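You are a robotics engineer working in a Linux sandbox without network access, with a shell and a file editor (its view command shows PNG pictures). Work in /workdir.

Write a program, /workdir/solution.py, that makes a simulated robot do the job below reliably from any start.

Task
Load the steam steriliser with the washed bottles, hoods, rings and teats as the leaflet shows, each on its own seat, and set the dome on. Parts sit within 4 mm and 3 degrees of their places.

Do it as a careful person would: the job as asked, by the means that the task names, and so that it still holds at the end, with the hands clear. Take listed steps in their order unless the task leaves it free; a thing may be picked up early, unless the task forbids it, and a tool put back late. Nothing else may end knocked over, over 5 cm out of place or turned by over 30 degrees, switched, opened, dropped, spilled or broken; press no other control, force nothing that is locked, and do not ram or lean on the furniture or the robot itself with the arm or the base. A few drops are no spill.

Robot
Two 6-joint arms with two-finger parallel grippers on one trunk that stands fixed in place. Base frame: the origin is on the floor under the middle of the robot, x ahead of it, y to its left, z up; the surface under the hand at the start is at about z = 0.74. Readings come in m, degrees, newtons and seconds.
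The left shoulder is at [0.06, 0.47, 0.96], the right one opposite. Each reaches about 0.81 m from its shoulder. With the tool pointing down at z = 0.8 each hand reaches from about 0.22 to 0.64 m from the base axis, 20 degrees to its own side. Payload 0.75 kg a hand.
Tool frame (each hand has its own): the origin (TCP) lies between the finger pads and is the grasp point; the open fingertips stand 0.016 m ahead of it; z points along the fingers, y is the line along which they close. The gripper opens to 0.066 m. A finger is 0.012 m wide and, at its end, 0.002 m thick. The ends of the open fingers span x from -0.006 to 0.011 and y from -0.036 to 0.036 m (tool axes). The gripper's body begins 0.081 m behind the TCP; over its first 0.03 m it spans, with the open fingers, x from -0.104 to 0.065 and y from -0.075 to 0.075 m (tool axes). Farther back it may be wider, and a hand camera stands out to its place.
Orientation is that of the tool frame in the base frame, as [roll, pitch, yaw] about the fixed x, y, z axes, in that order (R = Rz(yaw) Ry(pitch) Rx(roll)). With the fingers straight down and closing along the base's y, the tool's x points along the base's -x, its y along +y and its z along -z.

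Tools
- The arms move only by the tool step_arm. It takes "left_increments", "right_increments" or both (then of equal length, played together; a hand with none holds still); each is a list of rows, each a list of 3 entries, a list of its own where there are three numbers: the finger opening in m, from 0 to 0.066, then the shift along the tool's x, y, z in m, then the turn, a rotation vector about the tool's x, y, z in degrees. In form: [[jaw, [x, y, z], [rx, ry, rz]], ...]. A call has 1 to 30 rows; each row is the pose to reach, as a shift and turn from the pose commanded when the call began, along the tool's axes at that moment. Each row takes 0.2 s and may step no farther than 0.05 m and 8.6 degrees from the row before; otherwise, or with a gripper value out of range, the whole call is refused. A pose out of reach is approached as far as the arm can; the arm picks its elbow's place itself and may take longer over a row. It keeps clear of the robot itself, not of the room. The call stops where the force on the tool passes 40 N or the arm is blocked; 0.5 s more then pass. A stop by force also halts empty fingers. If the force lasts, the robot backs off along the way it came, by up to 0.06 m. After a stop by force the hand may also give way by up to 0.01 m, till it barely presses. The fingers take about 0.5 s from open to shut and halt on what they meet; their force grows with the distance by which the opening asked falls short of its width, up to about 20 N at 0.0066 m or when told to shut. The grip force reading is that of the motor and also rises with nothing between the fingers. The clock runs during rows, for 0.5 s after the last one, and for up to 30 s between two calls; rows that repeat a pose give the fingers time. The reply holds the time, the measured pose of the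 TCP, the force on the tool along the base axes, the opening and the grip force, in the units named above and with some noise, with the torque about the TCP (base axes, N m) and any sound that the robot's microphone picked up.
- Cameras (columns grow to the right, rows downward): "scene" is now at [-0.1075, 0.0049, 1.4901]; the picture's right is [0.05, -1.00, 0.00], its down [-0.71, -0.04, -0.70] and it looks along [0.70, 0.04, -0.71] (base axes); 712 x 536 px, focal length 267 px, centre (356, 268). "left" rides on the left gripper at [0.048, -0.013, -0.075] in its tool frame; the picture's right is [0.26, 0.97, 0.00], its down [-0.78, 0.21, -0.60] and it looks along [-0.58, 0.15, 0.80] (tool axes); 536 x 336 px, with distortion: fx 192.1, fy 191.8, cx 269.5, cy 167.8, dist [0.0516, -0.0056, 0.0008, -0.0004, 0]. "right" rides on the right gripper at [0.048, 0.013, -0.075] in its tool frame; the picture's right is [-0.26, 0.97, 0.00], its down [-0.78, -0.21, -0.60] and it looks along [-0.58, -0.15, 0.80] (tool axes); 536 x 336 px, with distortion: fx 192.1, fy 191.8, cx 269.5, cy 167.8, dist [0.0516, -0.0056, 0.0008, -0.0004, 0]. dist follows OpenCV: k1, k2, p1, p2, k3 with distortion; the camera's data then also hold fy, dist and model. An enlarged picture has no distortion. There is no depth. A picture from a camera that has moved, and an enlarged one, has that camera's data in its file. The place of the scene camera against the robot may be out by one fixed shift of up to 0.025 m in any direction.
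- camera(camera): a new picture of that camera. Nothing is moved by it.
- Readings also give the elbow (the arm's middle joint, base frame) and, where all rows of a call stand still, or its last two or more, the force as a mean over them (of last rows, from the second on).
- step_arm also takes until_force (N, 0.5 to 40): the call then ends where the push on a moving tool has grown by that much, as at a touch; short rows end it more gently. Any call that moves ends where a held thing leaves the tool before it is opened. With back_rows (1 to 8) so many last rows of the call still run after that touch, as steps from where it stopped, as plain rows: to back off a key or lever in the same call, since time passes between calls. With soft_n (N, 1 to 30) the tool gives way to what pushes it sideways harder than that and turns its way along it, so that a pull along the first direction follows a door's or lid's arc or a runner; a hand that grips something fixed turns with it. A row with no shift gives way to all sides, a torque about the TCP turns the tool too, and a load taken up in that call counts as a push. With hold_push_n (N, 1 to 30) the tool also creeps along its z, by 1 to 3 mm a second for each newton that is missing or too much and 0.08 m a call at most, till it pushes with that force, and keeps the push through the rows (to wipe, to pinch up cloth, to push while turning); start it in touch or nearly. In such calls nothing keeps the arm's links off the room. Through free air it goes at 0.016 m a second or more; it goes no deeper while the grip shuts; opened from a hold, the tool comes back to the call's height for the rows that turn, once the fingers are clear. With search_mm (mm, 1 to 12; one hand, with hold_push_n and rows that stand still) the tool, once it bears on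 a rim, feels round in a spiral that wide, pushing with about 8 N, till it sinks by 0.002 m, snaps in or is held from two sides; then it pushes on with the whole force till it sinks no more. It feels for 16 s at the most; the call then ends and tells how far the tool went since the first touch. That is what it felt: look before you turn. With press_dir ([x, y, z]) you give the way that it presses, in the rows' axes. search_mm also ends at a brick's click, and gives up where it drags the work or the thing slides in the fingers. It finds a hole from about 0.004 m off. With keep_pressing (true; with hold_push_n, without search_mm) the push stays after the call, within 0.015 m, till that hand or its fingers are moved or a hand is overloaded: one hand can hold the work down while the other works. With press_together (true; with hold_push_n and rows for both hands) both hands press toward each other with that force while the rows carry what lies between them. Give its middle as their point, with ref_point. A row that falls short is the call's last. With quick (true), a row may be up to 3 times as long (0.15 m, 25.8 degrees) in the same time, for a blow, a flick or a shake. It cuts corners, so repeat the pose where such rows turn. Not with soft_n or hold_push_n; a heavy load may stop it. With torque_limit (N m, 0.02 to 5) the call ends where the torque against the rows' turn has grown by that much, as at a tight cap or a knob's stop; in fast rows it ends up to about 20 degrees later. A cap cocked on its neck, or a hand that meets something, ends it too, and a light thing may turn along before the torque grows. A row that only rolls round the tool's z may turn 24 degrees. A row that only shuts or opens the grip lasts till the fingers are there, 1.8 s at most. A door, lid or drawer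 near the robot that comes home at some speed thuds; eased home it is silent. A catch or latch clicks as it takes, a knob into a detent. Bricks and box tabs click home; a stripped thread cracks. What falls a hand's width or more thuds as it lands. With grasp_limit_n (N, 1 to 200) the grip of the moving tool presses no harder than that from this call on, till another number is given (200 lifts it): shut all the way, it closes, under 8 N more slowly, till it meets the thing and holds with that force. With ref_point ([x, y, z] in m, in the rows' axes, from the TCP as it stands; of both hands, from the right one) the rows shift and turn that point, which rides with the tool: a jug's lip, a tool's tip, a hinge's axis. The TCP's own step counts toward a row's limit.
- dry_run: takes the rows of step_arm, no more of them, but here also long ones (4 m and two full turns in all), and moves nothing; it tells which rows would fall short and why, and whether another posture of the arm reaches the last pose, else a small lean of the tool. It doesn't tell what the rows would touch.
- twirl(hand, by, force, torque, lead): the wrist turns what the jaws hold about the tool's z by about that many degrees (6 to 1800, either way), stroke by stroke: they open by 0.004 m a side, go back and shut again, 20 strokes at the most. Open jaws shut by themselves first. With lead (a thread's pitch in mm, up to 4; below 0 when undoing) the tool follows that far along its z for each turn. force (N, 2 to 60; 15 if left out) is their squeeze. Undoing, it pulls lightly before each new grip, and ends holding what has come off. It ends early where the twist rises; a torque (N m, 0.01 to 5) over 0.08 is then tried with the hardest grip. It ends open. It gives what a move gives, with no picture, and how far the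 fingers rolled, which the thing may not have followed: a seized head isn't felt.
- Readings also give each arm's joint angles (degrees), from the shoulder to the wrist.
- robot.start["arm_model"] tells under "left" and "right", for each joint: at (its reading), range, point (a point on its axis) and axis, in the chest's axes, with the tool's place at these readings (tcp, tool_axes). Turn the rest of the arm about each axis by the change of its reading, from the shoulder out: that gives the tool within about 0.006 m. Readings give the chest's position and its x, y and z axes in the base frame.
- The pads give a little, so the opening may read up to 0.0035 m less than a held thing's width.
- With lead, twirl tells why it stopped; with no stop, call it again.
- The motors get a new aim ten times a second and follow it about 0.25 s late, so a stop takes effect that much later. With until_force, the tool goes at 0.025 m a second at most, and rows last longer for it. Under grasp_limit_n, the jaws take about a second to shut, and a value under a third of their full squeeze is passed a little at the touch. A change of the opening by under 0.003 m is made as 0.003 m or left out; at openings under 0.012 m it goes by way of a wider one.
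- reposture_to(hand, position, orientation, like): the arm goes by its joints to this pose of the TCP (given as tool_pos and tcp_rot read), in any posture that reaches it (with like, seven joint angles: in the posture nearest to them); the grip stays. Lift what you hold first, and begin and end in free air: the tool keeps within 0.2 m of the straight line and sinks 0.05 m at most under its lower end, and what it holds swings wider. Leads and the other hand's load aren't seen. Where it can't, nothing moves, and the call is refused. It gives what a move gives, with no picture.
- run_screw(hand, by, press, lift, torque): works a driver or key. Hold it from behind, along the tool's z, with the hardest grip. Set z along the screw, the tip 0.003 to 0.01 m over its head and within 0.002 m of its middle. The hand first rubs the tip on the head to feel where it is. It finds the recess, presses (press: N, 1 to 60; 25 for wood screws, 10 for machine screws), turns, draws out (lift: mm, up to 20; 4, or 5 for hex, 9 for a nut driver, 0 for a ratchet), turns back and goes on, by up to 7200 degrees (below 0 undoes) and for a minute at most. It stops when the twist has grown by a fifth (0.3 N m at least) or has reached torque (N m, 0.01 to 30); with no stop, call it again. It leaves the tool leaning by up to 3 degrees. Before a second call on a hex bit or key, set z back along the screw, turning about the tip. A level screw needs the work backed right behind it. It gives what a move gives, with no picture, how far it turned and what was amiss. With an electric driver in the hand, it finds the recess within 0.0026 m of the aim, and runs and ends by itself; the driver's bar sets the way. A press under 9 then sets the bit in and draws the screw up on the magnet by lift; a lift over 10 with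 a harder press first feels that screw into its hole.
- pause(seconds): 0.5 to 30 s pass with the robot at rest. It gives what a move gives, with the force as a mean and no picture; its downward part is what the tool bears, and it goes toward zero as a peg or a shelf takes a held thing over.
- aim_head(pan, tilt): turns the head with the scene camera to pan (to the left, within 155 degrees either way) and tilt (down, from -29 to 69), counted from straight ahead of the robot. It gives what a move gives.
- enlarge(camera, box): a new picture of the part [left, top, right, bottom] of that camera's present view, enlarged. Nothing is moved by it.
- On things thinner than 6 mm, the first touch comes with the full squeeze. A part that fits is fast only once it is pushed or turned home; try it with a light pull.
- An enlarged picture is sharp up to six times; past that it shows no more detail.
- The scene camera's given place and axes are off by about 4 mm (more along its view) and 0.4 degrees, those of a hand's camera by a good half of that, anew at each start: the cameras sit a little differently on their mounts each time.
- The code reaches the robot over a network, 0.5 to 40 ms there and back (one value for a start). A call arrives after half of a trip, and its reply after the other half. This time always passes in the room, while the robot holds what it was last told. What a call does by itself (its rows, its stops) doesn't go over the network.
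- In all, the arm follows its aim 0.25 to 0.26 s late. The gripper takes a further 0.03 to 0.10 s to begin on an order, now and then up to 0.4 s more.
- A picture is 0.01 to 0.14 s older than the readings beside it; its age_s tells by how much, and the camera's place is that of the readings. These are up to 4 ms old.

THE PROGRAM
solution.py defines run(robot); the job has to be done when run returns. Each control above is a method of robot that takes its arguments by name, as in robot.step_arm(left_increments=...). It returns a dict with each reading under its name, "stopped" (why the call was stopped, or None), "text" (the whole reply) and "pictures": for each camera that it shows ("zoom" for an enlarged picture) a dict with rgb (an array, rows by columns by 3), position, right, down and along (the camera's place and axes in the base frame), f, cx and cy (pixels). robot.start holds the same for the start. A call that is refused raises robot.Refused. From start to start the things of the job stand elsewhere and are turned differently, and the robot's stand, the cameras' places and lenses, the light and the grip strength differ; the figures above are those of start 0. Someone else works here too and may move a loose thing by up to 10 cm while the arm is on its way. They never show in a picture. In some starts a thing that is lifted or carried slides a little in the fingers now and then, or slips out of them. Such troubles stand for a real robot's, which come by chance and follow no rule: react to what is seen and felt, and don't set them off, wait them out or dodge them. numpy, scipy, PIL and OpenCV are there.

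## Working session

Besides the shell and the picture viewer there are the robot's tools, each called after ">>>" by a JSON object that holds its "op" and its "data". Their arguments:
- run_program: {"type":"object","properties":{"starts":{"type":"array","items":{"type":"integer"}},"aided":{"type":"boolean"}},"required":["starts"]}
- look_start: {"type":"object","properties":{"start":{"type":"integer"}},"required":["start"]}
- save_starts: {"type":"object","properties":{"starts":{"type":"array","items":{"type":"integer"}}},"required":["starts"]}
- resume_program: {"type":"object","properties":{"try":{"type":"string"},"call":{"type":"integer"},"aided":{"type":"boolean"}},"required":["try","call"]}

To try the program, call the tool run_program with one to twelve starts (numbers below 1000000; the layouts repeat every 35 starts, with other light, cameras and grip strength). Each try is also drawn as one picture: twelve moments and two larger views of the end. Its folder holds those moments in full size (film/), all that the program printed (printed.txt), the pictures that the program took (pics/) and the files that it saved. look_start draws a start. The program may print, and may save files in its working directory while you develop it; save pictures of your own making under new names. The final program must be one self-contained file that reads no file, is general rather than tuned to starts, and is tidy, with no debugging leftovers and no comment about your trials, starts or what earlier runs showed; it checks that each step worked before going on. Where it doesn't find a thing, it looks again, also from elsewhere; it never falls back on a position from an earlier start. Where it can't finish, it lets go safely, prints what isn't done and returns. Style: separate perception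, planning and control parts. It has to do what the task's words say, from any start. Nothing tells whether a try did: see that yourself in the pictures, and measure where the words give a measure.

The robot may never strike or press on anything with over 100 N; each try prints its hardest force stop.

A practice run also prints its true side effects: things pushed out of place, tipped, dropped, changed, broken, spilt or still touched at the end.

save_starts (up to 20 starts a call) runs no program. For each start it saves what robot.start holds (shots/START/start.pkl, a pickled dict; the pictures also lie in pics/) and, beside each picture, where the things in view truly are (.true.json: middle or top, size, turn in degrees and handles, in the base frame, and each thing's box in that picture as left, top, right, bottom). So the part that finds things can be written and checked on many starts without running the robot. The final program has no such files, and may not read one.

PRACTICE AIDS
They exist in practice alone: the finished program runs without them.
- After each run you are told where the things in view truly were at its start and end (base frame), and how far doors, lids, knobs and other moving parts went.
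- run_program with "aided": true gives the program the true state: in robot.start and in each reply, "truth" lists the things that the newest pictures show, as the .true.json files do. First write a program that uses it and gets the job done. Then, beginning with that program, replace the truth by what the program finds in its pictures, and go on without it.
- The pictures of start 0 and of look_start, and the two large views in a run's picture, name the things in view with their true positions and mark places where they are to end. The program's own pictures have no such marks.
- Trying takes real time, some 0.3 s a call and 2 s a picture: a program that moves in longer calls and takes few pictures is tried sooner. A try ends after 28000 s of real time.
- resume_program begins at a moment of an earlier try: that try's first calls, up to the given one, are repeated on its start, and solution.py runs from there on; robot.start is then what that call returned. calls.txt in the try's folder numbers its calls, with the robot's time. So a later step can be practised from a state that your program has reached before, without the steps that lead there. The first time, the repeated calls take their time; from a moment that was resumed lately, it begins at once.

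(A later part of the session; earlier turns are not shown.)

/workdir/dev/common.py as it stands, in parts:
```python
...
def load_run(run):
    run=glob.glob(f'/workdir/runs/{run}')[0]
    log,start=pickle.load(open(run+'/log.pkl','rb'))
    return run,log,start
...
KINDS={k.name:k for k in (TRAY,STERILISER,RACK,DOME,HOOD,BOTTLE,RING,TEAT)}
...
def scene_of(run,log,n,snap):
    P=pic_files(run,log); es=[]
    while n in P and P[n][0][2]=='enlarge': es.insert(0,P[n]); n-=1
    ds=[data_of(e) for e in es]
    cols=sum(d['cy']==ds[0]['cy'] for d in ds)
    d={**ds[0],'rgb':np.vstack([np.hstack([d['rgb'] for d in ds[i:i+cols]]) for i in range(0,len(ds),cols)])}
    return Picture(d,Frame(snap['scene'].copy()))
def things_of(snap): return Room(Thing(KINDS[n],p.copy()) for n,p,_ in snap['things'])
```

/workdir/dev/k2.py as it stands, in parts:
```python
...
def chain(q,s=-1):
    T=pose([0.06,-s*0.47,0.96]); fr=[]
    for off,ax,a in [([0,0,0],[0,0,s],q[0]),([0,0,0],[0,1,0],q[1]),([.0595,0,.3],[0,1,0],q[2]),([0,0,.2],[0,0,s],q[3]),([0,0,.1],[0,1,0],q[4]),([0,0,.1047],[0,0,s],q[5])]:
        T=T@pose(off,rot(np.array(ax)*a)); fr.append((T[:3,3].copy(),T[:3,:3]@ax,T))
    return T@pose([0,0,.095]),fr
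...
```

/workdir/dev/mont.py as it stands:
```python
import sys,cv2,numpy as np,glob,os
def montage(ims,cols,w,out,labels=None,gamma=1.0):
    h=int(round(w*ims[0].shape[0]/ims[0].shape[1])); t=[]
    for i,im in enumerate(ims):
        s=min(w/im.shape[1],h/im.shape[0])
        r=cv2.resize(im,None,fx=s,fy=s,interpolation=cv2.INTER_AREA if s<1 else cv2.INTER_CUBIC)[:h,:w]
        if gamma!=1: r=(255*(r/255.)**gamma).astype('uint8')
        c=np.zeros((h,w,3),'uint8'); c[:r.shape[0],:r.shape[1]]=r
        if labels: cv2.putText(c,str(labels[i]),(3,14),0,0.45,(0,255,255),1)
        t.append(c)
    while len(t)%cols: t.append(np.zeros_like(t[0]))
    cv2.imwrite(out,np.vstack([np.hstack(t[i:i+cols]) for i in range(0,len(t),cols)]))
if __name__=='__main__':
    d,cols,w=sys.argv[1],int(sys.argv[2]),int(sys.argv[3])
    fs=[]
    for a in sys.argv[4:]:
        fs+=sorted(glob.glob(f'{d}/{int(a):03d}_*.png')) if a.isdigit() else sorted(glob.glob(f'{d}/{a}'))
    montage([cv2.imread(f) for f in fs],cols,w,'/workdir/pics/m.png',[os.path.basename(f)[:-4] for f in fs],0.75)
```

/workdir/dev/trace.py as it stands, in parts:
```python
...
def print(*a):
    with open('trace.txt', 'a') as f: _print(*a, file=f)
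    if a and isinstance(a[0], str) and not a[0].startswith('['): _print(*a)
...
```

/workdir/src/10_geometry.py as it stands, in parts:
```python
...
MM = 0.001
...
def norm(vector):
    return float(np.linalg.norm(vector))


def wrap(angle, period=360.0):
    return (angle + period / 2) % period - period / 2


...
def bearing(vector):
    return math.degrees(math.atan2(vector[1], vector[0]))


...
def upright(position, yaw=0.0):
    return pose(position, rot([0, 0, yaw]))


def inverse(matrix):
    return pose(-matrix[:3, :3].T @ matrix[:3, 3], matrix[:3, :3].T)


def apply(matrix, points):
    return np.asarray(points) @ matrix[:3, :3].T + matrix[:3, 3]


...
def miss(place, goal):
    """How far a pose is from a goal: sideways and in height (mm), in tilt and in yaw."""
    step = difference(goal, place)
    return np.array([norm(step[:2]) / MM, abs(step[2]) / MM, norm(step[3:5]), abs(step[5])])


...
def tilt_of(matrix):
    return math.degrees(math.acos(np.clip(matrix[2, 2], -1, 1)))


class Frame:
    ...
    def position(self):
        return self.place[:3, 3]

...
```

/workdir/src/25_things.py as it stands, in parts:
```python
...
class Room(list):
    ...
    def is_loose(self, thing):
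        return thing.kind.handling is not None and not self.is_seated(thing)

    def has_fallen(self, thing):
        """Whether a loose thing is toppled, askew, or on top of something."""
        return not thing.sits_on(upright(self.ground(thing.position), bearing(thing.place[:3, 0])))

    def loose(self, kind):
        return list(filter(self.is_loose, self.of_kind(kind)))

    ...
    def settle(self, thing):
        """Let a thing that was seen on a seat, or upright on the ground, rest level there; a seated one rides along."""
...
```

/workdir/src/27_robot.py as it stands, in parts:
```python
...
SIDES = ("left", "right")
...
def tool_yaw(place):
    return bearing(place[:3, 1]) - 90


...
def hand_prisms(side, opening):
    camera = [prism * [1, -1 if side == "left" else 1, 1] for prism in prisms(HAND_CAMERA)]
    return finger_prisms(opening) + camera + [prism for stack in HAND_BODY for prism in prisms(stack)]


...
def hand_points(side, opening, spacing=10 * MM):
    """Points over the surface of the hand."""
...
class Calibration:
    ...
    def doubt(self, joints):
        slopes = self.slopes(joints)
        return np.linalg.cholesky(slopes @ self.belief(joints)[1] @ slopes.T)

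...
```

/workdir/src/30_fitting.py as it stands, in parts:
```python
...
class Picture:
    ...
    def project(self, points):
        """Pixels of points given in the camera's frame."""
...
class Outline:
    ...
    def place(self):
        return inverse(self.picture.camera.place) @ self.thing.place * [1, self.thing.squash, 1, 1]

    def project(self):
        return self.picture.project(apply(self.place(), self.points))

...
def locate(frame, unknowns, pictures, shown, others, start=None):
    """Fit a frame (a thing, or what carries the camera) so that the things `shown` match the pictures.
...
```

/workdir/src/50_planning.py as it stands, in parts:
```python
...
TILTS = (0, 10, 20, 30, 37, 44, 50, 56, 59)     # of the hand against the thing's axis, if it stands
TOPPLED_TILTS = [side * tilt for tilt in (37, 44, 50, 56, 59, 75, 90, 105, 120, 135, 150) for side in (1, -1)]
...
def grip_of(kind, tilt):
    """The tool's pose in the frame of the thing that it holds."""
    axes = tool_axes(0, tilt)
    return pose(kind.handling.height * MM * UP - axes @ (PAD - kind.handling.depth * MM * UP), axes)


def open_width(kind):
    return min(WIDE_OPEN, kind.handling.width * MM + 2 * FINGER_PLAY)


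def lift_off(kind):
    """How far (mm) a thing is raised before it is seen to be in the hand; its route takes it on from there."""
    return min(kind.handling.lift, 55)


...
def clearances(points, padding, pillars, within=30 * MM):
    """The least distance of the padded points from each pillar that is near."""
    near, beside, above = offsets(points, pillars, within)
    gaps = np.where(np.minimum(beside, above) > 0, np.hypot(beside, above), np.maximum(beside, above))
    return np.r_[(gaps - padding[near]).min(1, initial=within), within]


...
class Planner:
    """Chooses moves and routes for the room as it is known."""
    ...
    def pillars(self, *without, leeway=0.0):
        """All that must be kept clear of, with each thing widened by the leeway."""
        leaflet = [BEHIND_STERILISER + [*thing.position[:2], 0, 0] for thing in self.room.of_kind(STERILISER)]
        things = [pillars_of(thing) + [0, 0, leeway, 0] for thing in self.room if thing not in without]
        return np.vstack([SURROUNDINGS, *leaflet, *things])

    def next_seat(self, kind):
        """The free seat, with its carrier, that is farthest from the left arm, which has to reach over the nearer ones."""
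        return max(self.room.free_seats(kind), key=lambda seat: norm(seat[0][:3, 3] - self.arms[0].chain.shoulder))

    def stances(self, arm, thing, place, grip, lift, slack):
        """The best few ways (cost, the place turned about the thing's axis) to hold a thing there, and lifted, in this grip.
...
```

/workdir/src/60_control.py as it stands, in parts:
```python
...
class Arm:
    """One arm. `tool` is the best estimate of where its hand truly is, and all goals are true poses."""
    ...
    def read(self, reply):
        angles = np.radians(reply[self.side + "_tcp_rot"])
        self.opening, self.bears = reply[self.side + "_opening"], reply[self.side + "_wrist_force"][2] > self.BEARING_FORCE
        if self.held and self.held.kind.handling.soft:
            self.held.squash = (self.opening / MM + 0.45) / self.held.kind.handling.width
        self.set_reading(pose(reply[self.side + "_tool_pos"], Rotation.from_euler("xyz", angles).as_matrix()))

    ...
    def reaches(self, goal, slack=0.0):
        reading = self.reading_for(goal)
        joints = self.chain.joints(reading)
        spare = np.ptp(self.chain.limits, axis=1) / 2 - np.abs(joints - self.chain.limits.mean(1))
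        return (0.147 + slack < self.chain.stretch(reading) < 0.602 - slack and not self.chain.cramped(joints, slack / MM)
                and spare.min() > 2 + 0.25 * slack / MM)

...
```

```bash
cd /workdir; for d in runs/041_start*; do echo "== $d"; grep -E "SETBACK|LET FALL|SUSPECT|BORNE|PLAN|PICK|END|Traceback" $d/trace.txt | cut -c1-150; done
```

```text
== runs/041_start115
[16 30s] PICK rack right tilt 30 yaws 90 90 (0.283 -0.182 0.740) -> (0.363 0.052 0.898)
[78 94s] PICK ring left tilt 10 yaws 40 -40 (0.325 0.321 0.744) -> (0.363 -0.011 0.902)
[107 136s] PICK ring left tilt 10 yaws 35 -125 (0.325 0.395 0.744) -> (0.426 0.052 0.902)
[122 163s] LET FALL ring u 0.62 [0.386  0.1975 0.9545]
[129 174s] SETBACK the ring is not seen in the hand
[139 184s] PICK ring left tilt 10 yaws -45 -125 (0.325 0.247 0.744) -> (0.426 0.052 0.902)
[145 198s] SETBACK a loose thing is not seen where it was, and may be in the way
[154 205s] PICK ring left tilt 10 yaws -45 -125 (0.325 0.246 0.744) -> (0.426 0.052 0.902)
[180 242s] PICK ring left tilt 0 yaws 45 -125 (0.325 0.469 0.744) -> (0.300 0.052 0.902)
[207 281s] PLAN None t 25
[208 308s] SETBACK there is no way to bring a ring to its seat
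[216 308s] PLAN None t 22
[216 308s] SETBACK there is no way to bring a ring to its seat
[224 308s] PLAN None t 25
[224 308s] SETBACK there is no way to bring a ring to its seat
[232 308s] PLAN None t 26
[232 308s] SETBACK there is no way to bring a ring to its seat
[240 308s] PLAN None t 33
[240 308s] SETBACK there is no way to bring a ring to its seat
[248 308s] PICK teat left tilt 20 yaws -115 -115 (0.257 0.321 0.744) -> (0.409 0.006 0.904)
[274 445s] PICK teat left tilt 0 yaws -45 -45 (0.274 0.272 0.744) -> (0.317 0.006 0.904)
[289 471s] LET FALL teat u 1.24 [0.3172 0.0081 0.9567]
[296 479s] SETBACK the teat is not seen in the hand
[307 488s] PICK teat left tilt 0 yaws 20 -55 (0.257 0.395 0.744) -> (0.409 0.098 0.904)
[338 529s] PICK teat left tilt 0 yaws 25 -120 (0.257 0.469 0.744) -> (0.317 0.098 0.904)
[353 554s] LET FALL teat u 0.29 [0.2723 0.3819 0.8028]
[360 566s] SETBACK the teat is not seen in the hand
[370 573s] SUSPECT teat ('(0.287 0.395 0.764)', 'tilt 110') t 9
[374 589s] BORNE teat ('(0.287 0.396 0.762)', 'tilt 110')
[374 589s] PLAN tilts 110 -> 110 t 26
[374 589s] PICK teat left tilt 90 yaws -133 90 (0.287 0.396 0.762) -> (0.299 0.408 0.763)
[403 645s] PLAN tilts 110 -> 0 t 1
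[403 645s] PICK teat left tilt 59 yaws -90 55 (0.299 0.406 0.763) -> (0.317 0.098 0.904)
END [440 690s] real 927
== runs/041_start116
[16 31s] PICK rack right tilt 50 yaws 88 90 (0.382 -0.187 0.740) -> (0.470 0.046 0.898)
[71 88s] PICK ring left tilt 37 yaws 10 -0 (0.433 0.314 0.744) -> (0.470 -0.017 0.902)
[99 126s] PICK ring left tilt 37 yaws 15 -95 (0.433 0.388 0.744) -> (0.533 0.045 0.902)
[114 154s] LET FALL ring u 1.05 [0.5359 0.0482 0.9568]
[121 162s] SETBACK the ring is not seen in the hand
[132 171s] PICK ring left tilt 10 yaws 40 -55 (0.434 0.462 0.744) -> (0.407 0.046 0.902)
[164 212s] PICK ring left tilt 10 yaws -45 -35 (0.432 0.240 0.744) -> (0.471 0.109 0.902)
[177 233s] LET FALL ring u 1.01 [0.4719 0.1105 0.9531]
[184 241s] SETBACK the ring is not seen in the hand
[194 249s] PLAN None t 20
[194 249s] SETBACK there is no way to bring a ring to its seat
[202 249s] PLAN None t 17
[202 249s] SETBACK there is no way to bring a ring to its seat
[210 249s] PLAN None t 17
[210 249s] SETBACK there is no way to bring a ring to its seat
[218 249s] PLAN None t 17
[218 249s] SETBACK there is no way to bring a ring to its seat
[226 249s] PICK teat left tilt 30 yaws 10 -75 (0.365 0.314 0.744) -> (0.516 -0.001 0.904)
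[252 355s] PICK teat left tilt 20 yaws -50 -50 (0.366 0.463 0.744) -> (0.424 0.000 0.904)
[272 388s] LET FALL teat u 1.25 [0.4316 0.0051 0.9583]
[279 396s] SETBACK the teat is not seen in the hand
[290 406s] SUSPECT teat ('(0.419 0.006 0.924)', 'tilt 102') t 14
[294 424s] BORNE teat ('(0.433 0.006 0.909)', 'tilt 16')
[294 424s] PLAN tilts 16 -> 0 t 1
[294 424s] PICK teat left tilt 20 yaws -53 -50 (0.433 0.006 0.909) -> (0.424 0.000 0.904)
[325 457s] PICK teat left tilt 20 yaws 35 -51 (0.365 0.389 0.744) -> (0.518 0.091 0.904)
[353 492s] PICK teat left tilt 10 yaws -45 -107 (0.364 0.240 0.744) -> (0.426 0.093 0.904)
[355 498s] SETBACK a loose thing is not seen where it was, and may be in the way
[364 504s] PICK teat left tilt 10 yaws -40 -107 (0.364 0.240 0.744) -> (0.426 0.093 0.904)
[377 525s] LET FALL teat u 0.18 [0.3666 0.2303 0.9157]
[384 536s] SETBACK the teat is not seen in the hand
[394 543s] PICK teat left tilt 10 yaws -85 -107 (0.366 0.231 0.744) -> (0.426 0.093 0.904)
END [428 582s] real 740
== runs/041_start117
[16 30s] PICK rack right tilt 30 yaws 90 90 (0.285 -0.183 0.740) -> (0.365 0.051 0.898)
[86 103s] PICK ring left tilt 10 yaws 40 -40 (0.336 0.388 0.744) -> (0.365 -0.011 0.902)
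[88 113s] SETBACK a loose thing is not seen where it was, and may be in the way
[97 118s] PICK ring left tilt 10 yaws 40 -40 (0.336 0.388 0.744) -> (0.365 -0.011 0.902)
[126 161s] PICK ring left tilt 10 yaws 40 -125 (0.337 0.314 0.744) -> (0.428 0.052 0.902)
[140 189s] LET FALL ring u 1.13 [0.4298 0.0538 0.9372]
[147 196s] SETBACK the ring is not seen in the hand
[157 205s] PICK ring left tilt 10 yaws -40 -56 (0.337 0.240 0.744) -> (0.302 0.053 0.902)
[184 243s] PICK ring left tilt 0 yaws -35 34 (0.336 0.462 0.744) -> (0.366 0.115 0.902)
[200 268s] LET FALL ring u 0.62 [0.3547 0.2676 0.9225]
[207 278s] SETBACK the ring is not seen in the hand
[217 285s] PICK ring left tilt 10 yaws 0 -36 (0.355 0.267 0.744) -> (0.366 0.115 0.902)
[262 327s] PICK teat left tilt 20 yaws -95 -116 (0.281 0.286 0.744) -> (0.410 0.006 0.904)
[289 367s] PICK teat left tilt 0 yaws -10 -46 (0.268 0.388 0.744) -> (0.318 0.007 0.904)
[306 396s] LET FALL teat u 0.59 [0.2944 0.1879 0.9507]
[313 406s] SETBACK the teat is not seen in the hand
[324 415s] SUSPECT teat ('(0.193 0.422 0.758)', 'tilt 107') t 8
[328 429s] BORNE teat False
[330 434s] PICK teat left tilt 0 yaws -0 -46 (0.268 0.462 0.744) -> (0.319 0.007 0.904)
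[369 483s] PICK teat left tilt 0 yaws -25 -46 (0.269 0.240 0.744) -> (0.412 0.098 0.904)
[402 529s] PICK teat right tilt 37 yaws -60 59 (0.500 -0.185 0.740) -> (0.320 0.099 0.904)
[404 535s] SETBACK a loose thing is not seen where it was, and may be in the way
[413 541s] SUSPECT teat ('(0.193 0.448 0.759)', 'tilt 104') t 10
[417 556s] BORNE teat False
[420 567s] PICK teat right tilt 44 yaws -60 44 (0.508 -0.195 0.740) -> (0.320 0.098 0.904)
[422 573s] SETBACK a loose thing is not seen where it was, and may be in the way
[431 579s] SUSPECT teat ('(0.287 0.168 0.765)', 'tilt 118') t 10
[435 597s] BORNE teat ('(0.292 0.169 0.757)', 'tilt 106')
[435 597s] PLAN None t 157
[436 633s] SETBACK there is no way to bring a teat to its seat
[444 633s] PLAN None t 151
[444 633s] SETBACK there is no way to bring a teat to its seat
[452 633s] PLAN None t 144
[452 633s] SETBACK there is no way to bring a teat to its seat
END [452 633s] real 1239
== runs/041_start118
[20 31s] PICK rack left tilt 44 yaws -90 -90 (0.391 -0.144 0.740) -> (0.470 0.091 0.898)
[88 82s] PICK ring left tilt 37 yaws 10 -100 (0.431 0.359 0.744) -> (0.533 0.090 0.902)
[120 126s] PICK ring left tilt 20 yaws 30 -0 (0.431 0.433 0.744) -> (0.469 0.027 0.902)
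[134 153s] LET FALL ring u 0.72 [0.4551 0.1587 0.9542]
[141 164s] SETBACK the ring is not seen in the hand
[156 173s] SUSPECT ring ('(0.390 0.258 0.771)', 'tilt 158') t 9
[160 190s] BORNE ring ('(0.395 0.261 0.764)', 'tilt 159')
[160 190s] PLAN tilts 0 -> 0 t 125
[160 190s] PICK ring left tilt 37 yaws -80 15 (0.431 0.507 0.744) -> (0.469 0.027 0.902)
[187 255s] PLAN tilts 0 -> 0 t 115
[187 255s] PICK ring left tilt 10 yaws 35 -35 (0.434 0.290 0.744) -> (0.470 0.153 0.902)
[216 320s] PLAN None t 155
[219 361s] SETBACK there is no way to bring a ring to its seat
[232 370s] PLAN None t 159
[232 370s] SETBACK there is no way to bring a ring to its seat
[244 370s] PLAN None t 151
[244 370s] SETBACK there is no way to bring a ring to its seat
[256 370s] PLAN None t 150
[256 370s] SETBACK there is no way to bring a ring to its seat
[268 370s] PLAN None t 146
[268 370s] SETBACK there is no way to bring a ring to its seat
[280 370s] PICK teat left tilt 20 yaws 25 -15 (0.363 0.359 0.744) -> (0.516 0.044 0.904)
[307 526s] PICK teat left tilt 10 yaws -25 -45 (0.363 0.432 0.744) -> (0.516 0.136 0.904)
[322 551s] LET FALL teat u 0.41 [0.4196 0.3252 0.8913]
[329 561s] SETBACK the teat is not seen in the hand
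[343 569s] PICK teat left tilt 10 yaws -10 -46 (0.362 0.507 0.744) -> (0.516 0.136 0.904)
[377 612s] PICK teat left tilt 10 yaws -70 -36 (0.419 0.325 0.744) -> (0.423 0.046 0.904)
[406 648s] PICK teat left tilt 10 yaws -30 20 (0.363 0.284 0.744) -> (0.424 0.137 0.904)
[420 668s] LET FALL teat u 0.39 [0.3772 0.2415 0.9301]
[427 678s] SETBACK the teat is not seen in the hand
[441 685s] SUSPECT teat ('(0.375 0.175 0.763)', 'tilt 111') t 10
[445 705s] BORNE teat ('(0.378 0.176 0.759)', 'tilt 111')
[445 705s] PLAN tilts 111 -> 110 t 29
[445 705s] PICK teat left tilt 75 yaws 177 90 (0.378 0.176 0.759) -> (0.404 0.365 0.763)
[478 775s] PLAN tilts 110 -> 0 t 1
[478 775s] PICK teat left tilt 56 yaws 89 -145 (0.403 0.365 0.763) -> (0.424 0.137 0.904)
[511 802s] SETBACK the rack is not where it was
[528 822s] PLAN tilts 111 -> 0 t 1
[528 822s] PICK teat left tilt 56 yaws 100 -145 (0.404 0.363 0.765) -> (0.424 0.137 0.904)
[559 856s] SETBACK the rack is not where it was
[576 876s] PLAN tilts 111 -> 0 t 1
[576 876s] PICK teat left tilt 56 yaws 103 -145 (0.406 0.364 0.765) -> (0.424 0.137 0.904)
[606 910s] SETBACK the rack is not where it was
[623 931s] PLAN tilts 110 -> 0 t 1
[623 931s] PICK teat left tilt 56 yaws 100 -145 (0.409 0.363 0.765) -> (0.424 0.137 0.904)
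[652 962s] SETBACK the rack is not where it was
END [657 983s] real 2136
```

```bash
cd /workdir && grep -n -A22 "\[478 775s\] PICK" runs/041_start118/trace.txt | cut -c1-200 | tail -8; grep -n -B6 "511 802s\] SETBACK" runs/041_start118/trace.txt | cut -c1-400; ls runs/041_start118/s*.jpg
```

```text
446-[495 794s]   inhand teat True  sup 0.94 chi 0.8 (0.1 0.3 0.2 -0.4 0.1 -0.6) sup 0.98 chi 0.8 (0.5 1.0 0.5 -0.6 1.0 -2.0) n 48 sq 0.851
447-[496 794s]   carrier rac* 0.75/0.75 0.0 (0.0 0.0 0.0 0.0 0.0 -0.0)
448-[498 802s]   travel l True sigma 1.5 left (-1.4 -3.3 -65.7 -1.1 -0.3 -0.3)
449-[499 802s]   carrier rac* 0.03/0.05 0.1 GONE (0.0 0.0 0.0 0.0 0.0 0.0)
450-[511 802s] SURVEY 19 ste 0.76/0.75 0.3|tra 0.69/0.56 0.0|dom 0.96/0.96 0.0|rac* 0.03/0.05 0.2|GONE|rin 0.00/0.00 0.0|rin 0.00/0.00 0.0|rin 0.00/0.00 0.0|tea 0.00/0.00 0.0|tea 0.00/0.00 0.0|bot 0.0
451-[511 802s] SETBACK the rack is not where it was
452-Setback: the rack is not where it was.
453-[512 811s]   travel l True sigma 0.8 left (-0.5 0.3 -62.1 -0.4 0.3 0.0)
445-[495 794s]   orient l True sup 0.73 n 354 chi 1.0 (-0.1 0.0 0.4 -0.0 0.0 -0.0) sd (0.3 0.2 0.1 0.0 0.1 0.1)
446-[495 794s]   inhand teat True  sup 0.94 chi 0.8 (0.1 0.3 0.2 -0.4 0.1 -0.6) sup 0.98 chi 0.8 (0.5 1.0 0.5 -0.6 1.0 -2.0) n 48 sq 0.851
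447-[496 794s]   carrier rac* 0.75/0.75 0.0 (0.0 0.0 0.0 0.0 0.0 -0.0)
448-[498 802s]   travel l True sigma 1.5 left (-1.4 -3.3 -65.7 -1.1 -0.3 -0.3)
449-[499 802s]   carrier rac* 0.03/0.05 0.1 GONE (0.0 0.0 0.0 0.0 0.0 0.0)
450-[511 802s] SURVEY 19 ste 0.76/0.75 0.3|tra 0.69/0.56 0.0|dom 0.96/0.96 0.0|rac* 0.03/0.05 0.2|GONE|rin 0.00/0.00 0.0|rin 0.00/0.00 0.0|rin 0.00/0.00 0.0|tea 0.00/0.00 0.0|tea 0.00/0.00 0.0|bot 0.00/0.00 0.0|bot 0.00/0.00 0.0|bot 0.00/0.00 0.0|bot 0.00/0.00 0.0|hoo 0.86/0.86 0.0|hoo 0.86/0.86 0.0|hoo 0.88/0.88 0.0|hoo 0.85/0.87 0.1|rin 0.88/0.87 0.2|tea 0.00/0.00 0.0
451:[511 802s] SETBACK the rack is not where it was
runs/041_start118/s014.jpg
runs/041_start118/s076.jpg
runs/041_start118/s088.jpg
runs/041_start118/s156.jpg
runs/041_start118/s232.jpg
runs/041_start118/s244.jpg
runs/041_start118/s256.jpg
runs/041_start118/s268.jpg
runs/041_start118/s280.jpg
runs/041_start118/s343.jpg
runs/041_start118/s441.jpg
runs/041_start118/s511.jpg
runs/041_start118/s528.jpg
runs/041_start118/s559.jpg
runs/041_start118/s576.jpg
runs/041_start118/s606.jpg
runs/041_start118/s623.jpg
runs/041_start118/s652.jpg
```

View /workdir/runs/041_start118/s511.jpg

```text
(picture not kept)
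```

```bash
cd /workdir && cat > dev/o1.py <<'EOF'
exec(open('/workdir/dev/common.py').read())
run,log,start=load_run(sys.argv[1]); n=int(sys.argv[2])
snap=[e[3] for e in log if e[0]=='state' and e[1]==n and e[2]=='survey'][0]
pic=scene_of(run,log,n,snap); im=(255*(pic.rgb[:,:,::-1]/255)**.5).astype('uint8').copy()
tool,_,reading,op=snap['arms']['left']
print(tool.round(3), 180-tilt_of(tool))
for prism in hand_prisms('left',op):
    px=pic.project(apply(inverse(pic.camera.place)@tool,prism.reshape(-1,3)))
    cv2.polylines(im,[cv2.convexHull(px.astype(np.int32))],True,(0,0,255),1)
c=pic.project(apply(inverse(pic.camera.place),tool[:3,3])).astype(int)
cv2.imwrite('pics/m1.png',cv2.resize(im[max(c[1]-200,0):c[1]+350,c[0]-250:c[0]+350],None,fx=1.6,fy=1.6))
EOF
python3 dev/o1.py 041_start118 511
```

```text
[[ 0.461  0.577  0.674  0.416]
 [ 0.306 -0.817  0.489  0.133]
 [ 0.833 -0.019 -0.553  0.99 ]
 [ 0.     0.     0.     1.   ]] 56.4049430914623
```

View /workdir/pics/m1.png

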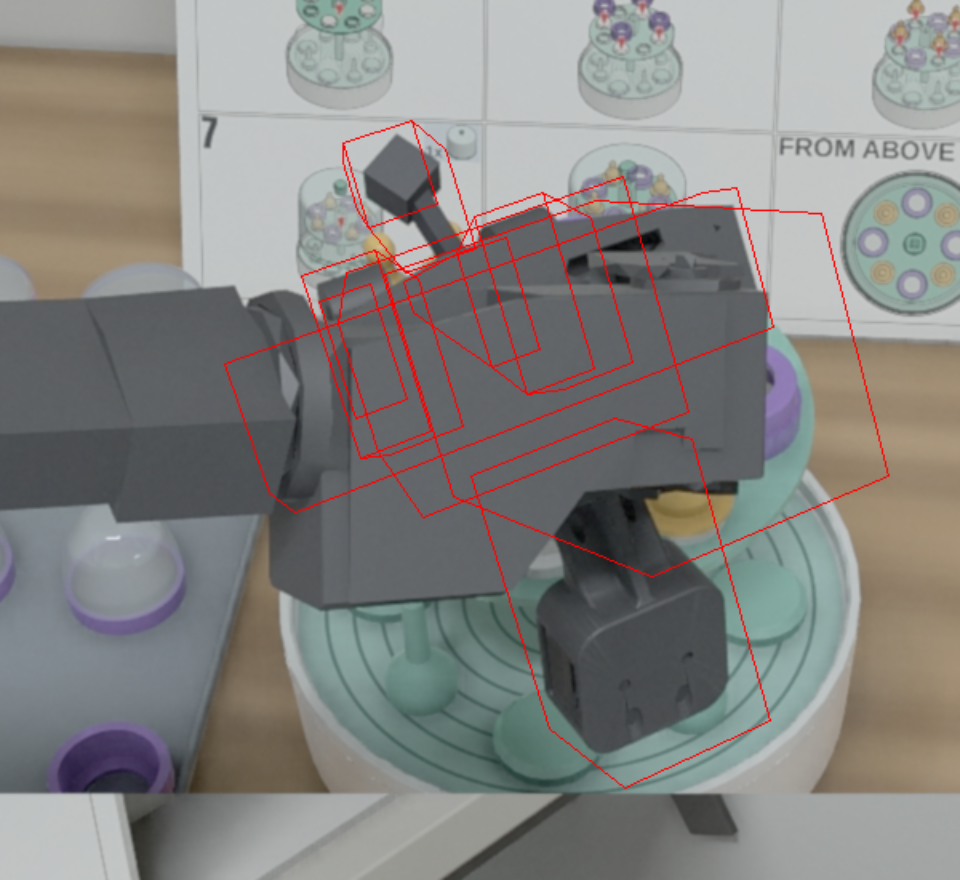

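```bash
cd /workdir && ls runs/041_start115/s*.jpg runs/041_start116/s*.jpg runs/041_start117/s*.jpg | tr '\n' ' '; python3 - <<'EOF'
import cv2,numpy as np
fs=['runs/041_start115/s216.jpg','runs/041_start116/s202.jpg','runs/041_start117/s444.jpg','runs/041_start118/s232.jpg']
ims=[]
for f in fs:
    im=cv2.imread('/workdir/'+f); print(im.shape); h,w=im.shape[:2]
    ims.append(im[350:1050,700:1700])
cv2.imwrite('/workdir/pics/m1.png',np.vstack([np.hstack(ims[:2]),np.hstack(ims[2:])]))
EOF
```

```text
runs/041_start115/s010.jpg runs/041_start115/s068.jpg runs/041_start115/s076.jpg runs/041_start115/s139.jpg runs/041_start115/s154.jpg runs/041_start115/s216.jpg runs/041_start115/s224.jpg runs/041_start115/s232.jpg runs/041_start115/s240.jpg runs/041_start115/s248.jpg runs/041_start115/s307.jpg runs/041_start115/s370.jpg runs/041_start115/s440.jpg runs/041_start116/s010.jpg runs/041_start116/s061.jpg runs/041_start116/s069.jpg runs/041_start116/s132.jpg runs/041_start116/s194.jpg runs/041_start116/s202.jpg runs/041_start116/s210.jpg runs/041_start116/s218.jpg runs/041_start116/s226.jpg runs/041_start116/s290.jpg runs/041_start116/s364.jpg runs/041_start116/s394.jpg runs/041_start116/s428.jpg runs/041_start117/s010.jpg runs/041_start117/s076.jpg runs/041_start117/s084.jpg runs/041_start117/s097.jpg runs/041_start117/s157.jpg runs/041_start117/s217.jpg runs/041_start117/s254.jpg runs/041_start117/s262.jpg runs/041_start117/s324.jpg runs/041_start117/s413.jpg runs/041_start117/s431.jpg runs/041_start117/s444.jpg runs/041_start117/s452.jpg (1072, 2848, 3)
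(1072, 2848, 3)
(1072, 2848, 3)
(1608, 2848, 3)
```

View /workdir/pics/m1.png

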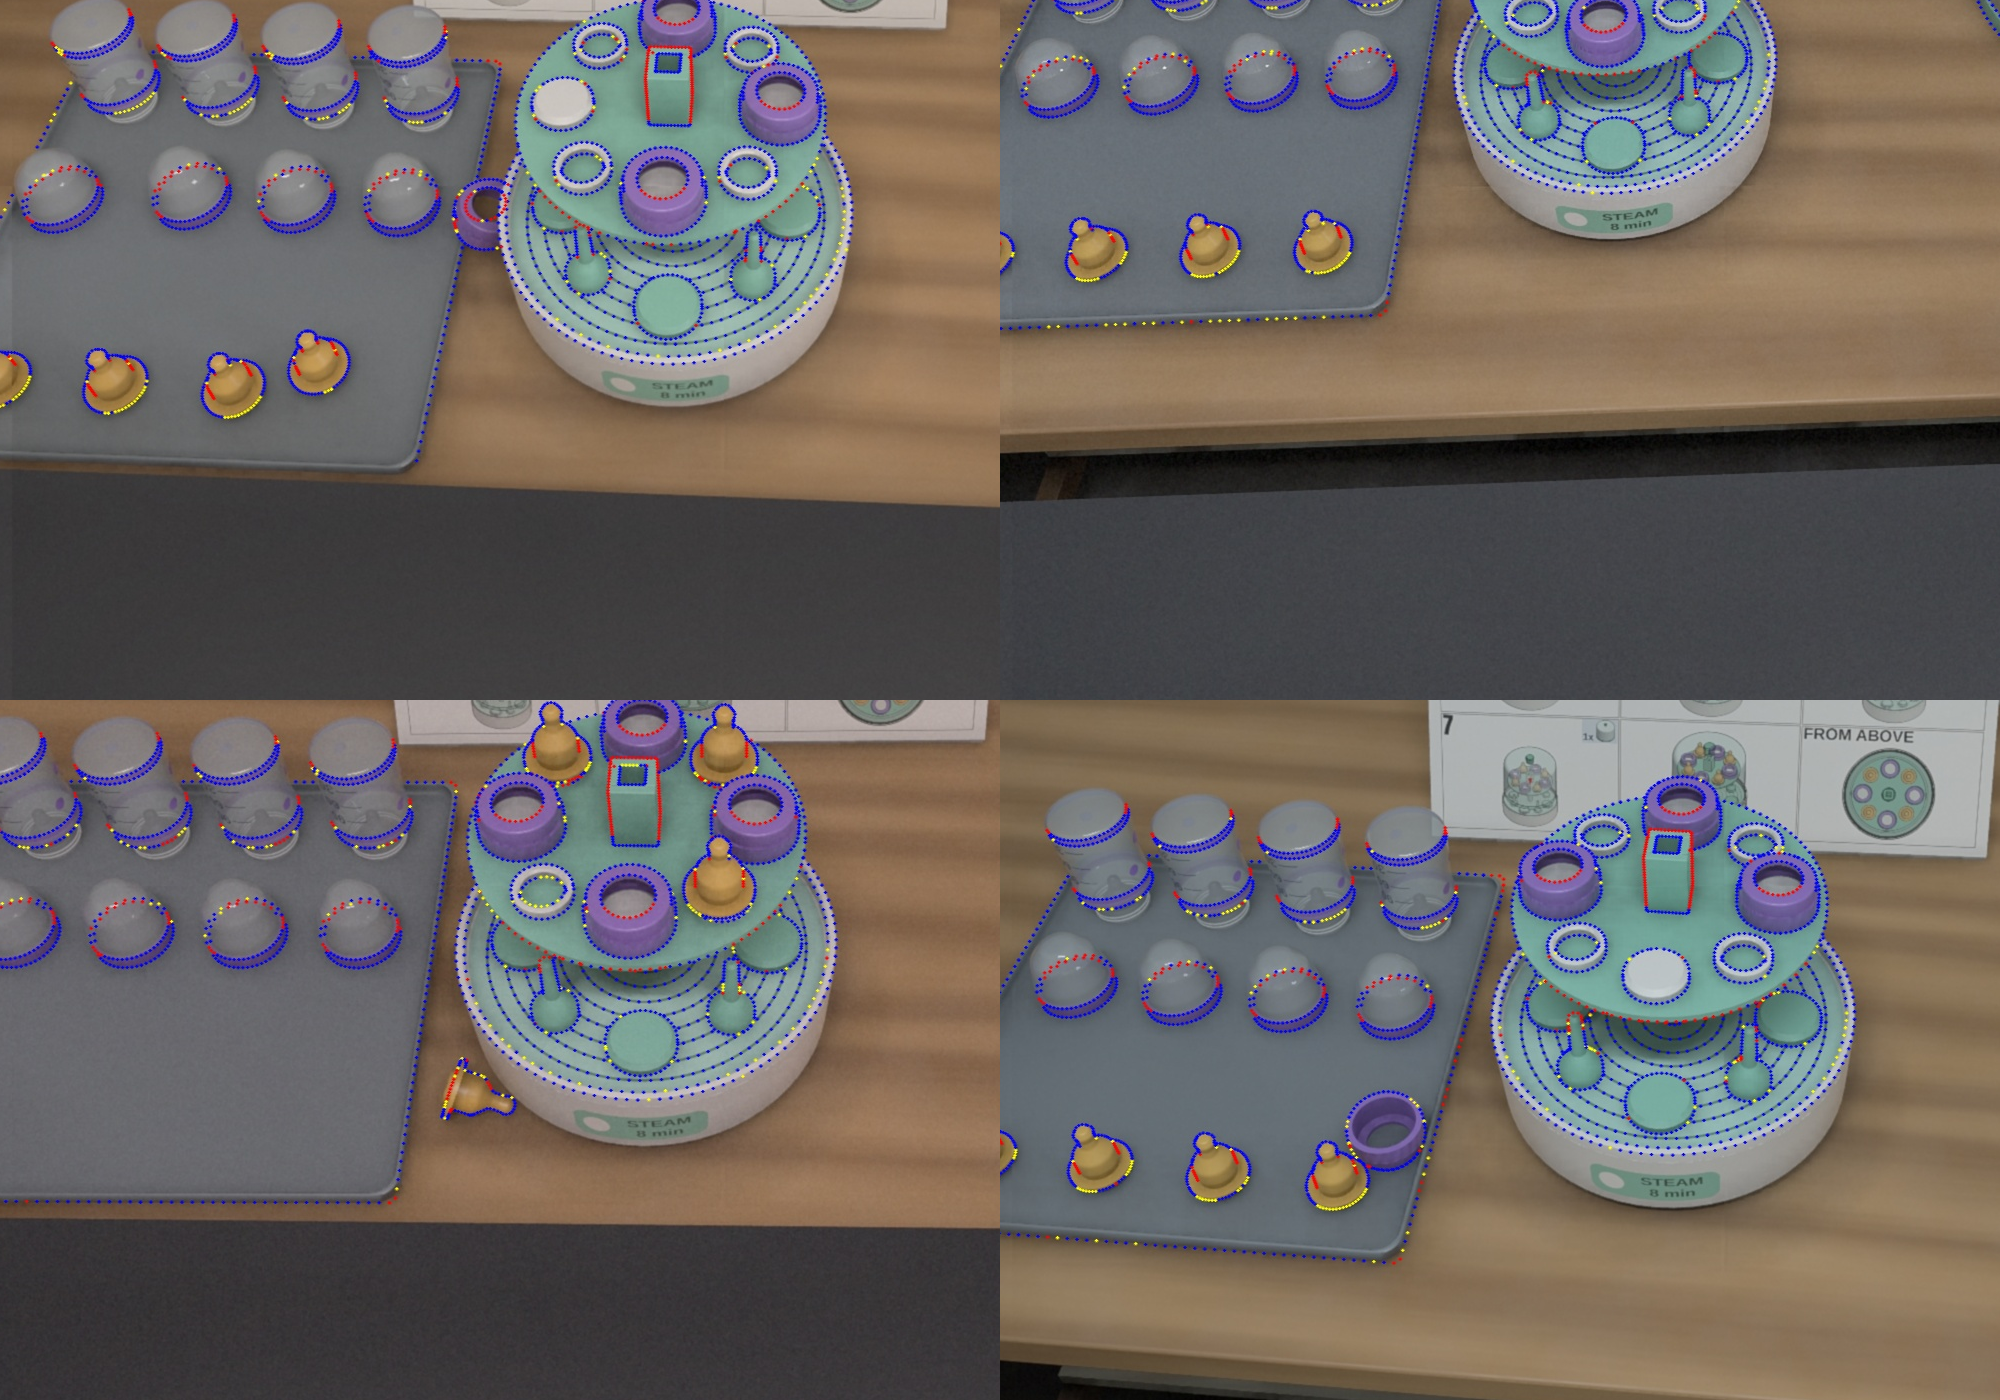

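```bash
cd /workdir && cat dev/fall6.py | head -30; cat > dev/o2.py <<'EOF'
# why no plan, for a logged 'plan' state
exec(open('/workdir/dev/common.py').read())
def load_plan(name,n):
    run,log,start=load_run(name)
    class R: pass
    R.start=start
    snap=[e[3] for e in log if e[0]=='state' and e[1]==n and e[2]=='plan'][0]
    room=things_of(snap); arms=[Arm(R,s) for s in SIDES]
    for t in sorted(room,key=lambda t:t.kind.count): room.settle(t)
    return room,arms,Planner(arms,room)
if __name__=='__main__':
  for a in sys.argv[1:]:
    name,n,k=a.split(','); kind=KINDS[k]; room,arms,P=load_plan(name,int(n))
    seat=P.next_seat(kind)[0]
    for t in room.loose(kind):
        print(name,k,(t.position-room[0].position).round(3),'tilt %.0f toward %.0f'%(tilt_of(t.place),bearing(t.place[:3,2])),'fallen',room.has_fallen(t), 'miss',miss(t.place,seat).round(1))
        for arm in arms:
            out=[]
            for tilt in (TOPPLED_TILTS if tilt_of(t.place)>45 else TILTS):
                if abs(tilt)<=kind.handling.flattest:
                    s=P.stances(arm,t,t.place,grip_of(kind,tilt),lift_off(kind),2*MM)
                    if s: out.append('%d:%.1f'%(tilt,s[0][0]))
            print('  ',arm.side,*out)
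EOF
python3 dev/o2.py 041_start115,216,ring 041_start116,202,ring 041_start117,444,teat 041_start118,232,ring; python3 - <<'EOF'
import cv2
im=cv2.imread('/workdir/runs/041_start116/s202.jpg'); cv2.imwrite('/workdir/pics/m1.png',cv2.resize(im[100:500,1100:1550],None,fx=2,fy=2))
EOF
```

```text
exec(open('/workdir/dev/common.py').read())
class R: pass
R.start=pickle.load(open('/workdir/shots/21/start.pkl','rb'))
for name,things in sum((pickle.load(open('/workdir/dev/fallen%s.pkl'%i,'rb')) for i in (0,1)),[]):
    if name not in sys.argv[1:]: continue
    room=Room(Thing(KINDS[n],p.copy()) for n,p in things); t=room[-1]
    for u in room[:-1]: room.settle(u)
    arms=[Arm(R,s) for s in SIDES]; P=Planner(arms,room); arm=arms[0]; print(name,t.kind.name,t.position,'t%.0f'%tilt_of(t.place),'ster',room[0].position[:2])
    hand=hand_points('left',open_width(t.kind)); padding=np.interp(hand[:,2],[-80*MM,10*MM],[4*MM,0]); pil=P.pillars(t); row=[]
    for g in (TOPPLED_TILTS if tilt_of(t.place)>45 else TILTS):
        if abs(g)>t.kind.handling.flattest: continue
        grip=grip_of(t.kind,g); best=None
        for a in range(0,360,5):
            e=t.place@upright([0,0,0],a)@grip
            if 180-tilt_of(e)<65 and abs(e[2,1])<.26 and abs(wrap(tool_yaw(e)-bearing(t.position-arm.chain.shoulder)))<130 and arm.reaches(e,.002):
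                pts=apply(e,hand); gs=[clearances(pts,padding,q[None]).min() for q in pil[np.linalg.norm(pil[:,:2]-t.position[:2],axis=1)-pil[:,2]<.2]]; k=np.argmin(gs)
                q=pil[np.linalg.norm(pil[:,:2]-t.position[:2],axis=1)-pil[:,2]<.2][k]
                if best is None or gs[k]>best[0]: best=(gs[k],q)
        if best: row.append('g%d %.0f(r%.0f h%.0f)%s'%(g,best[0]*1000,best[1][2]*1000,best[1][3]*1000-740,'*' if P.stances(arm,t,t.place,grip,lift_off(t.kind),.002) else ''))
    print('   ',' '.join(row)); cl=P.clearings(t); seat=P.next_seat(t.kind)[0]
    print('    clearings',[('%.2f,%.2f'%tuple(s[:2,3]))+('+' if P.direct_move(arms,{t:s},seat,.009) else '-') for s in cl[:7]])
041_start115 ring [0.028 0.133 0.   ] tilt 0 toward 0 fallen False miss [ 75.7 162.2   0.   90. ]
   left
   right
041_start116 ring [0.123 0.098 0.   ] tilt 0 toward 0 fallen False miss [126.8 162.2   0.   89.6]
   left
   right
041_start117 teat [-0.073  0.118  0.017] tilt 106 toward -101 fallen True miss [ 76.6 147.3 112.3  53.5]
   left
   right
041_start118 ring [-0.075  0.17   0.024] tilt 159 toward 27 fallen True miss [170.7 138.6 159.3   8.3]
   left
   right
```

View /workdir/pics/m1.png

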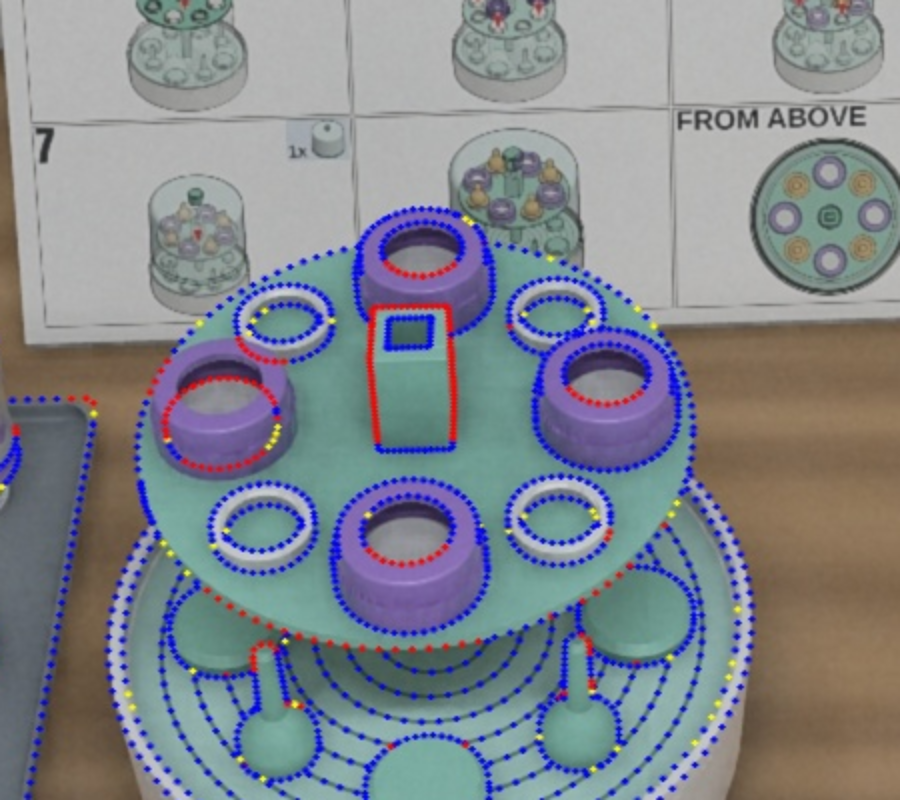

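```bash
cd /workdir && cat > dev/o3.py <<'EOF'
_n=__name__; __name__='x'
exec(open('/workdir/dev/o2.py').read())
for a in sys.argv[1:]:
    name,n,k,*rm=a.split(','); kind=KINDS[k]; room,arms,P=load_plan(name,int(n)); arm=arms[0]
    for u in [u for u in room if u.kind.name in rm and room.is_loose(u)]: room.remove(u)
    t=room.loose(kind)[0]; print(a,(t.position-room[0].position).round(3),'t%.0f'%tilt_of(t.place))
    hand=hand_points('left',open_width(t.kind)); padding=np.interp(hand[:,2],[-80*MM,10*MM],[4*MM,0]); pil=P.pillars(t); row=[]
    pil=pil[np.linalg.norm(pil[:,:2]-t.position[:2],axis=1)-pil[:,2]<.2]
    for g in (TOPPLED_TILTS if tilt_of(t.place)>45 else TILTS):
        if abs(g)>t.kind.handling.flattest: continue
        grip=grip_of(t.kind,g); best=None
        for a in range(0,360,5):
            e=t.place@upright([0,0,0],a)@grip
            if 180-tilt_of(e)<65 and abs(e[2,1])<.26 and abs(wrap(tool_yaw(e)-bearing(t.position-arm.chain.shoulder)))<130 and arm.reaches(e,.002):
                pts=apply(e,hand); gs=[clearances(pts,padding,q[None]).min() for q in pil]; k=np.argmin(gs)
                if best is None or gs[k]>best[0]: best=(gs[k],pil[k])
        if best: row.append('g%d %.0f(r%.0f h%.0f)%s'%(g,best[0]*1000,best[1][2]*1000,best[1][3]*1000-740,'*' if P.stances(arm,t,t.place,grip,lift_off(t.kind),.002) else ''))
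    print('   ',' '.join(row))
EOF
python3 dev/o3.py 041_start115,216,ring,hood,bottle 041_start117,444,teat,hood,bottle 041_start118,232,ring,hood,bottle 041_start118,232,ring,hood,bottle,teat
cat > dev/o4.py <<'EOF'
# numbers of edge points of things as found in surveys
exec(open('/workdir/dev/common.py').read())
for name in sys.argv[1:]:
  for r in sorted(glob.glob('/workdir/runs/'+name)):
    run,log,start=load_run(os.path.basename(r))
    e=[e for e in log if e[0]=='state' and e[2]=='survey'][0]; pic=scene_of(run,log,e[1],e[3]); room=things_of(e[3]); out={}
    for t in room:
        f=locate(t,doubt(1),[pic],[t],room); out.setdefault(t.kind.name[:3],[]).append((f.found[t],f.expected[t]))
    print(os.path.basename(r),len(room),*('%s %d/%d'%(k,*min(v)) for k,v in out.items()))
EOF
python3 dev/o4.py '036*' '041*'
```

```text
041_start115,216,ring,hood,bottle [0.028 0.133 0.   ] t0
    g0 -19(r90 h162) g10 -21(r116 h68) g20 -15(r116 h68) g30 -1(r90 h162) g37 -0(r204 h4) g44 -0(r204 h4) g50 -0(r204 h4) g56 -1(r5 h11) g59 -5(r204 h4)
041_start117,444,teat,hood,bottle [-0.073  0.118  0.017] t106
    g44 -60(r90 h162) g-44 -60(r90 h162) g50 -59(r90 h162) g-50 -59(r90 h162) g56 -58(r90 h162) g-56 -58(r90 h162) g59 -58(r90 h162) g-59 -57(r90 h162) g75 -51(r90 h162) g-75 -50(r90 h162) g90 -40(r90 h162) g-90 -37(r90 h162)
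041_start118,232,ring,hood,bottle [-0.075  0.17   0.024] t159
    g105 -20(r204 h4) g-105 -1(r5 h11) g120 -1(r5 h11) g-120 -1(r5 h11) g135 -1(r5 h11) g-135 -2(r5 h11) g150 -1(r5 h11) g-150 -1(r5 h11)
041_start118,232,ring,hood,bottle,teat [-0.075  0.17   0.024] t159
    g105 -20(r204 h4) g-105 0(r204 h4)* g120 0(r204 h4)* g-120 0(r204 h4)* g135 1(r204 h4)* g-135 1(r204 h4)* g150 2(r204 h4)* g-150 2(r204 h4)*
036_start107 20 ste 980/1104 tra 68/171 dom 283/296 rac 517/638 rin 90/98 tea 61/96 bot 84/107 hoo 42/50
036_start111 20 ste 988/1098 tra 139/170 dom 293/298 rac 508/647 rin 90/97 tea 63/97 bot 83/108 hoo 43/50
036_start196 20 ste 992/1092 tra 148/173 dom 277/295 rac 546/646 rin 90/97 tea 73/99 bot 81/107 hoo 43/50
036_start55 20 ste 1000/1106 tra 157/175 dom 284/296 rac 542/647 rin 89/97 tea 67/97 bot 83/110 hoo 43/50
036_start57 20 ste 929/1101 tra 147/169 dom 282/296 rac 490/613 rin 89/97 tea 71/101 bot 85/107 hoo 44/50
036_start58 20 ste 985/1101 tra 106/172 dom 283/296 rac 479/616 rin 90/98 tea 63/97 bot 84/108 hoo 42/50
036_start59 20 ste 981/1103 tra 119/169 dom 283/297 rac 437/630 rin 90/97 tea 66/97 bot 79/110 hoo 43/50
036_start60 20 ste 976/1100 tra 107/169 dom 277/298 rac 512/647 rin 88/97 tea 62/97 bot 83/107 hoo 42/50
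041_start115 20 ste 955/1099 tra 81/108 dom 287/298 rac 475/608 rin 89/97 tea 68/101 bot 77/107 hoo 42/50
041_start116 20 ste 992/1100 tra 135/174 dom 290/297 rac 540/647 rin 90/97 tea 62/98 bot 87/110 hoo 43/50
041_start117 20 ste 953/1104 tra 114/171 dom 285/297 rac 496/604 rin 90/98 tea 62/99 bot 82/107 hoo 43/50
041_start118 20 ste 984/1104 tra 124/172 dom 287/298 rac 539/647 rin 90/98 tea 62/94 bot 82/111 hoo 43/50
```

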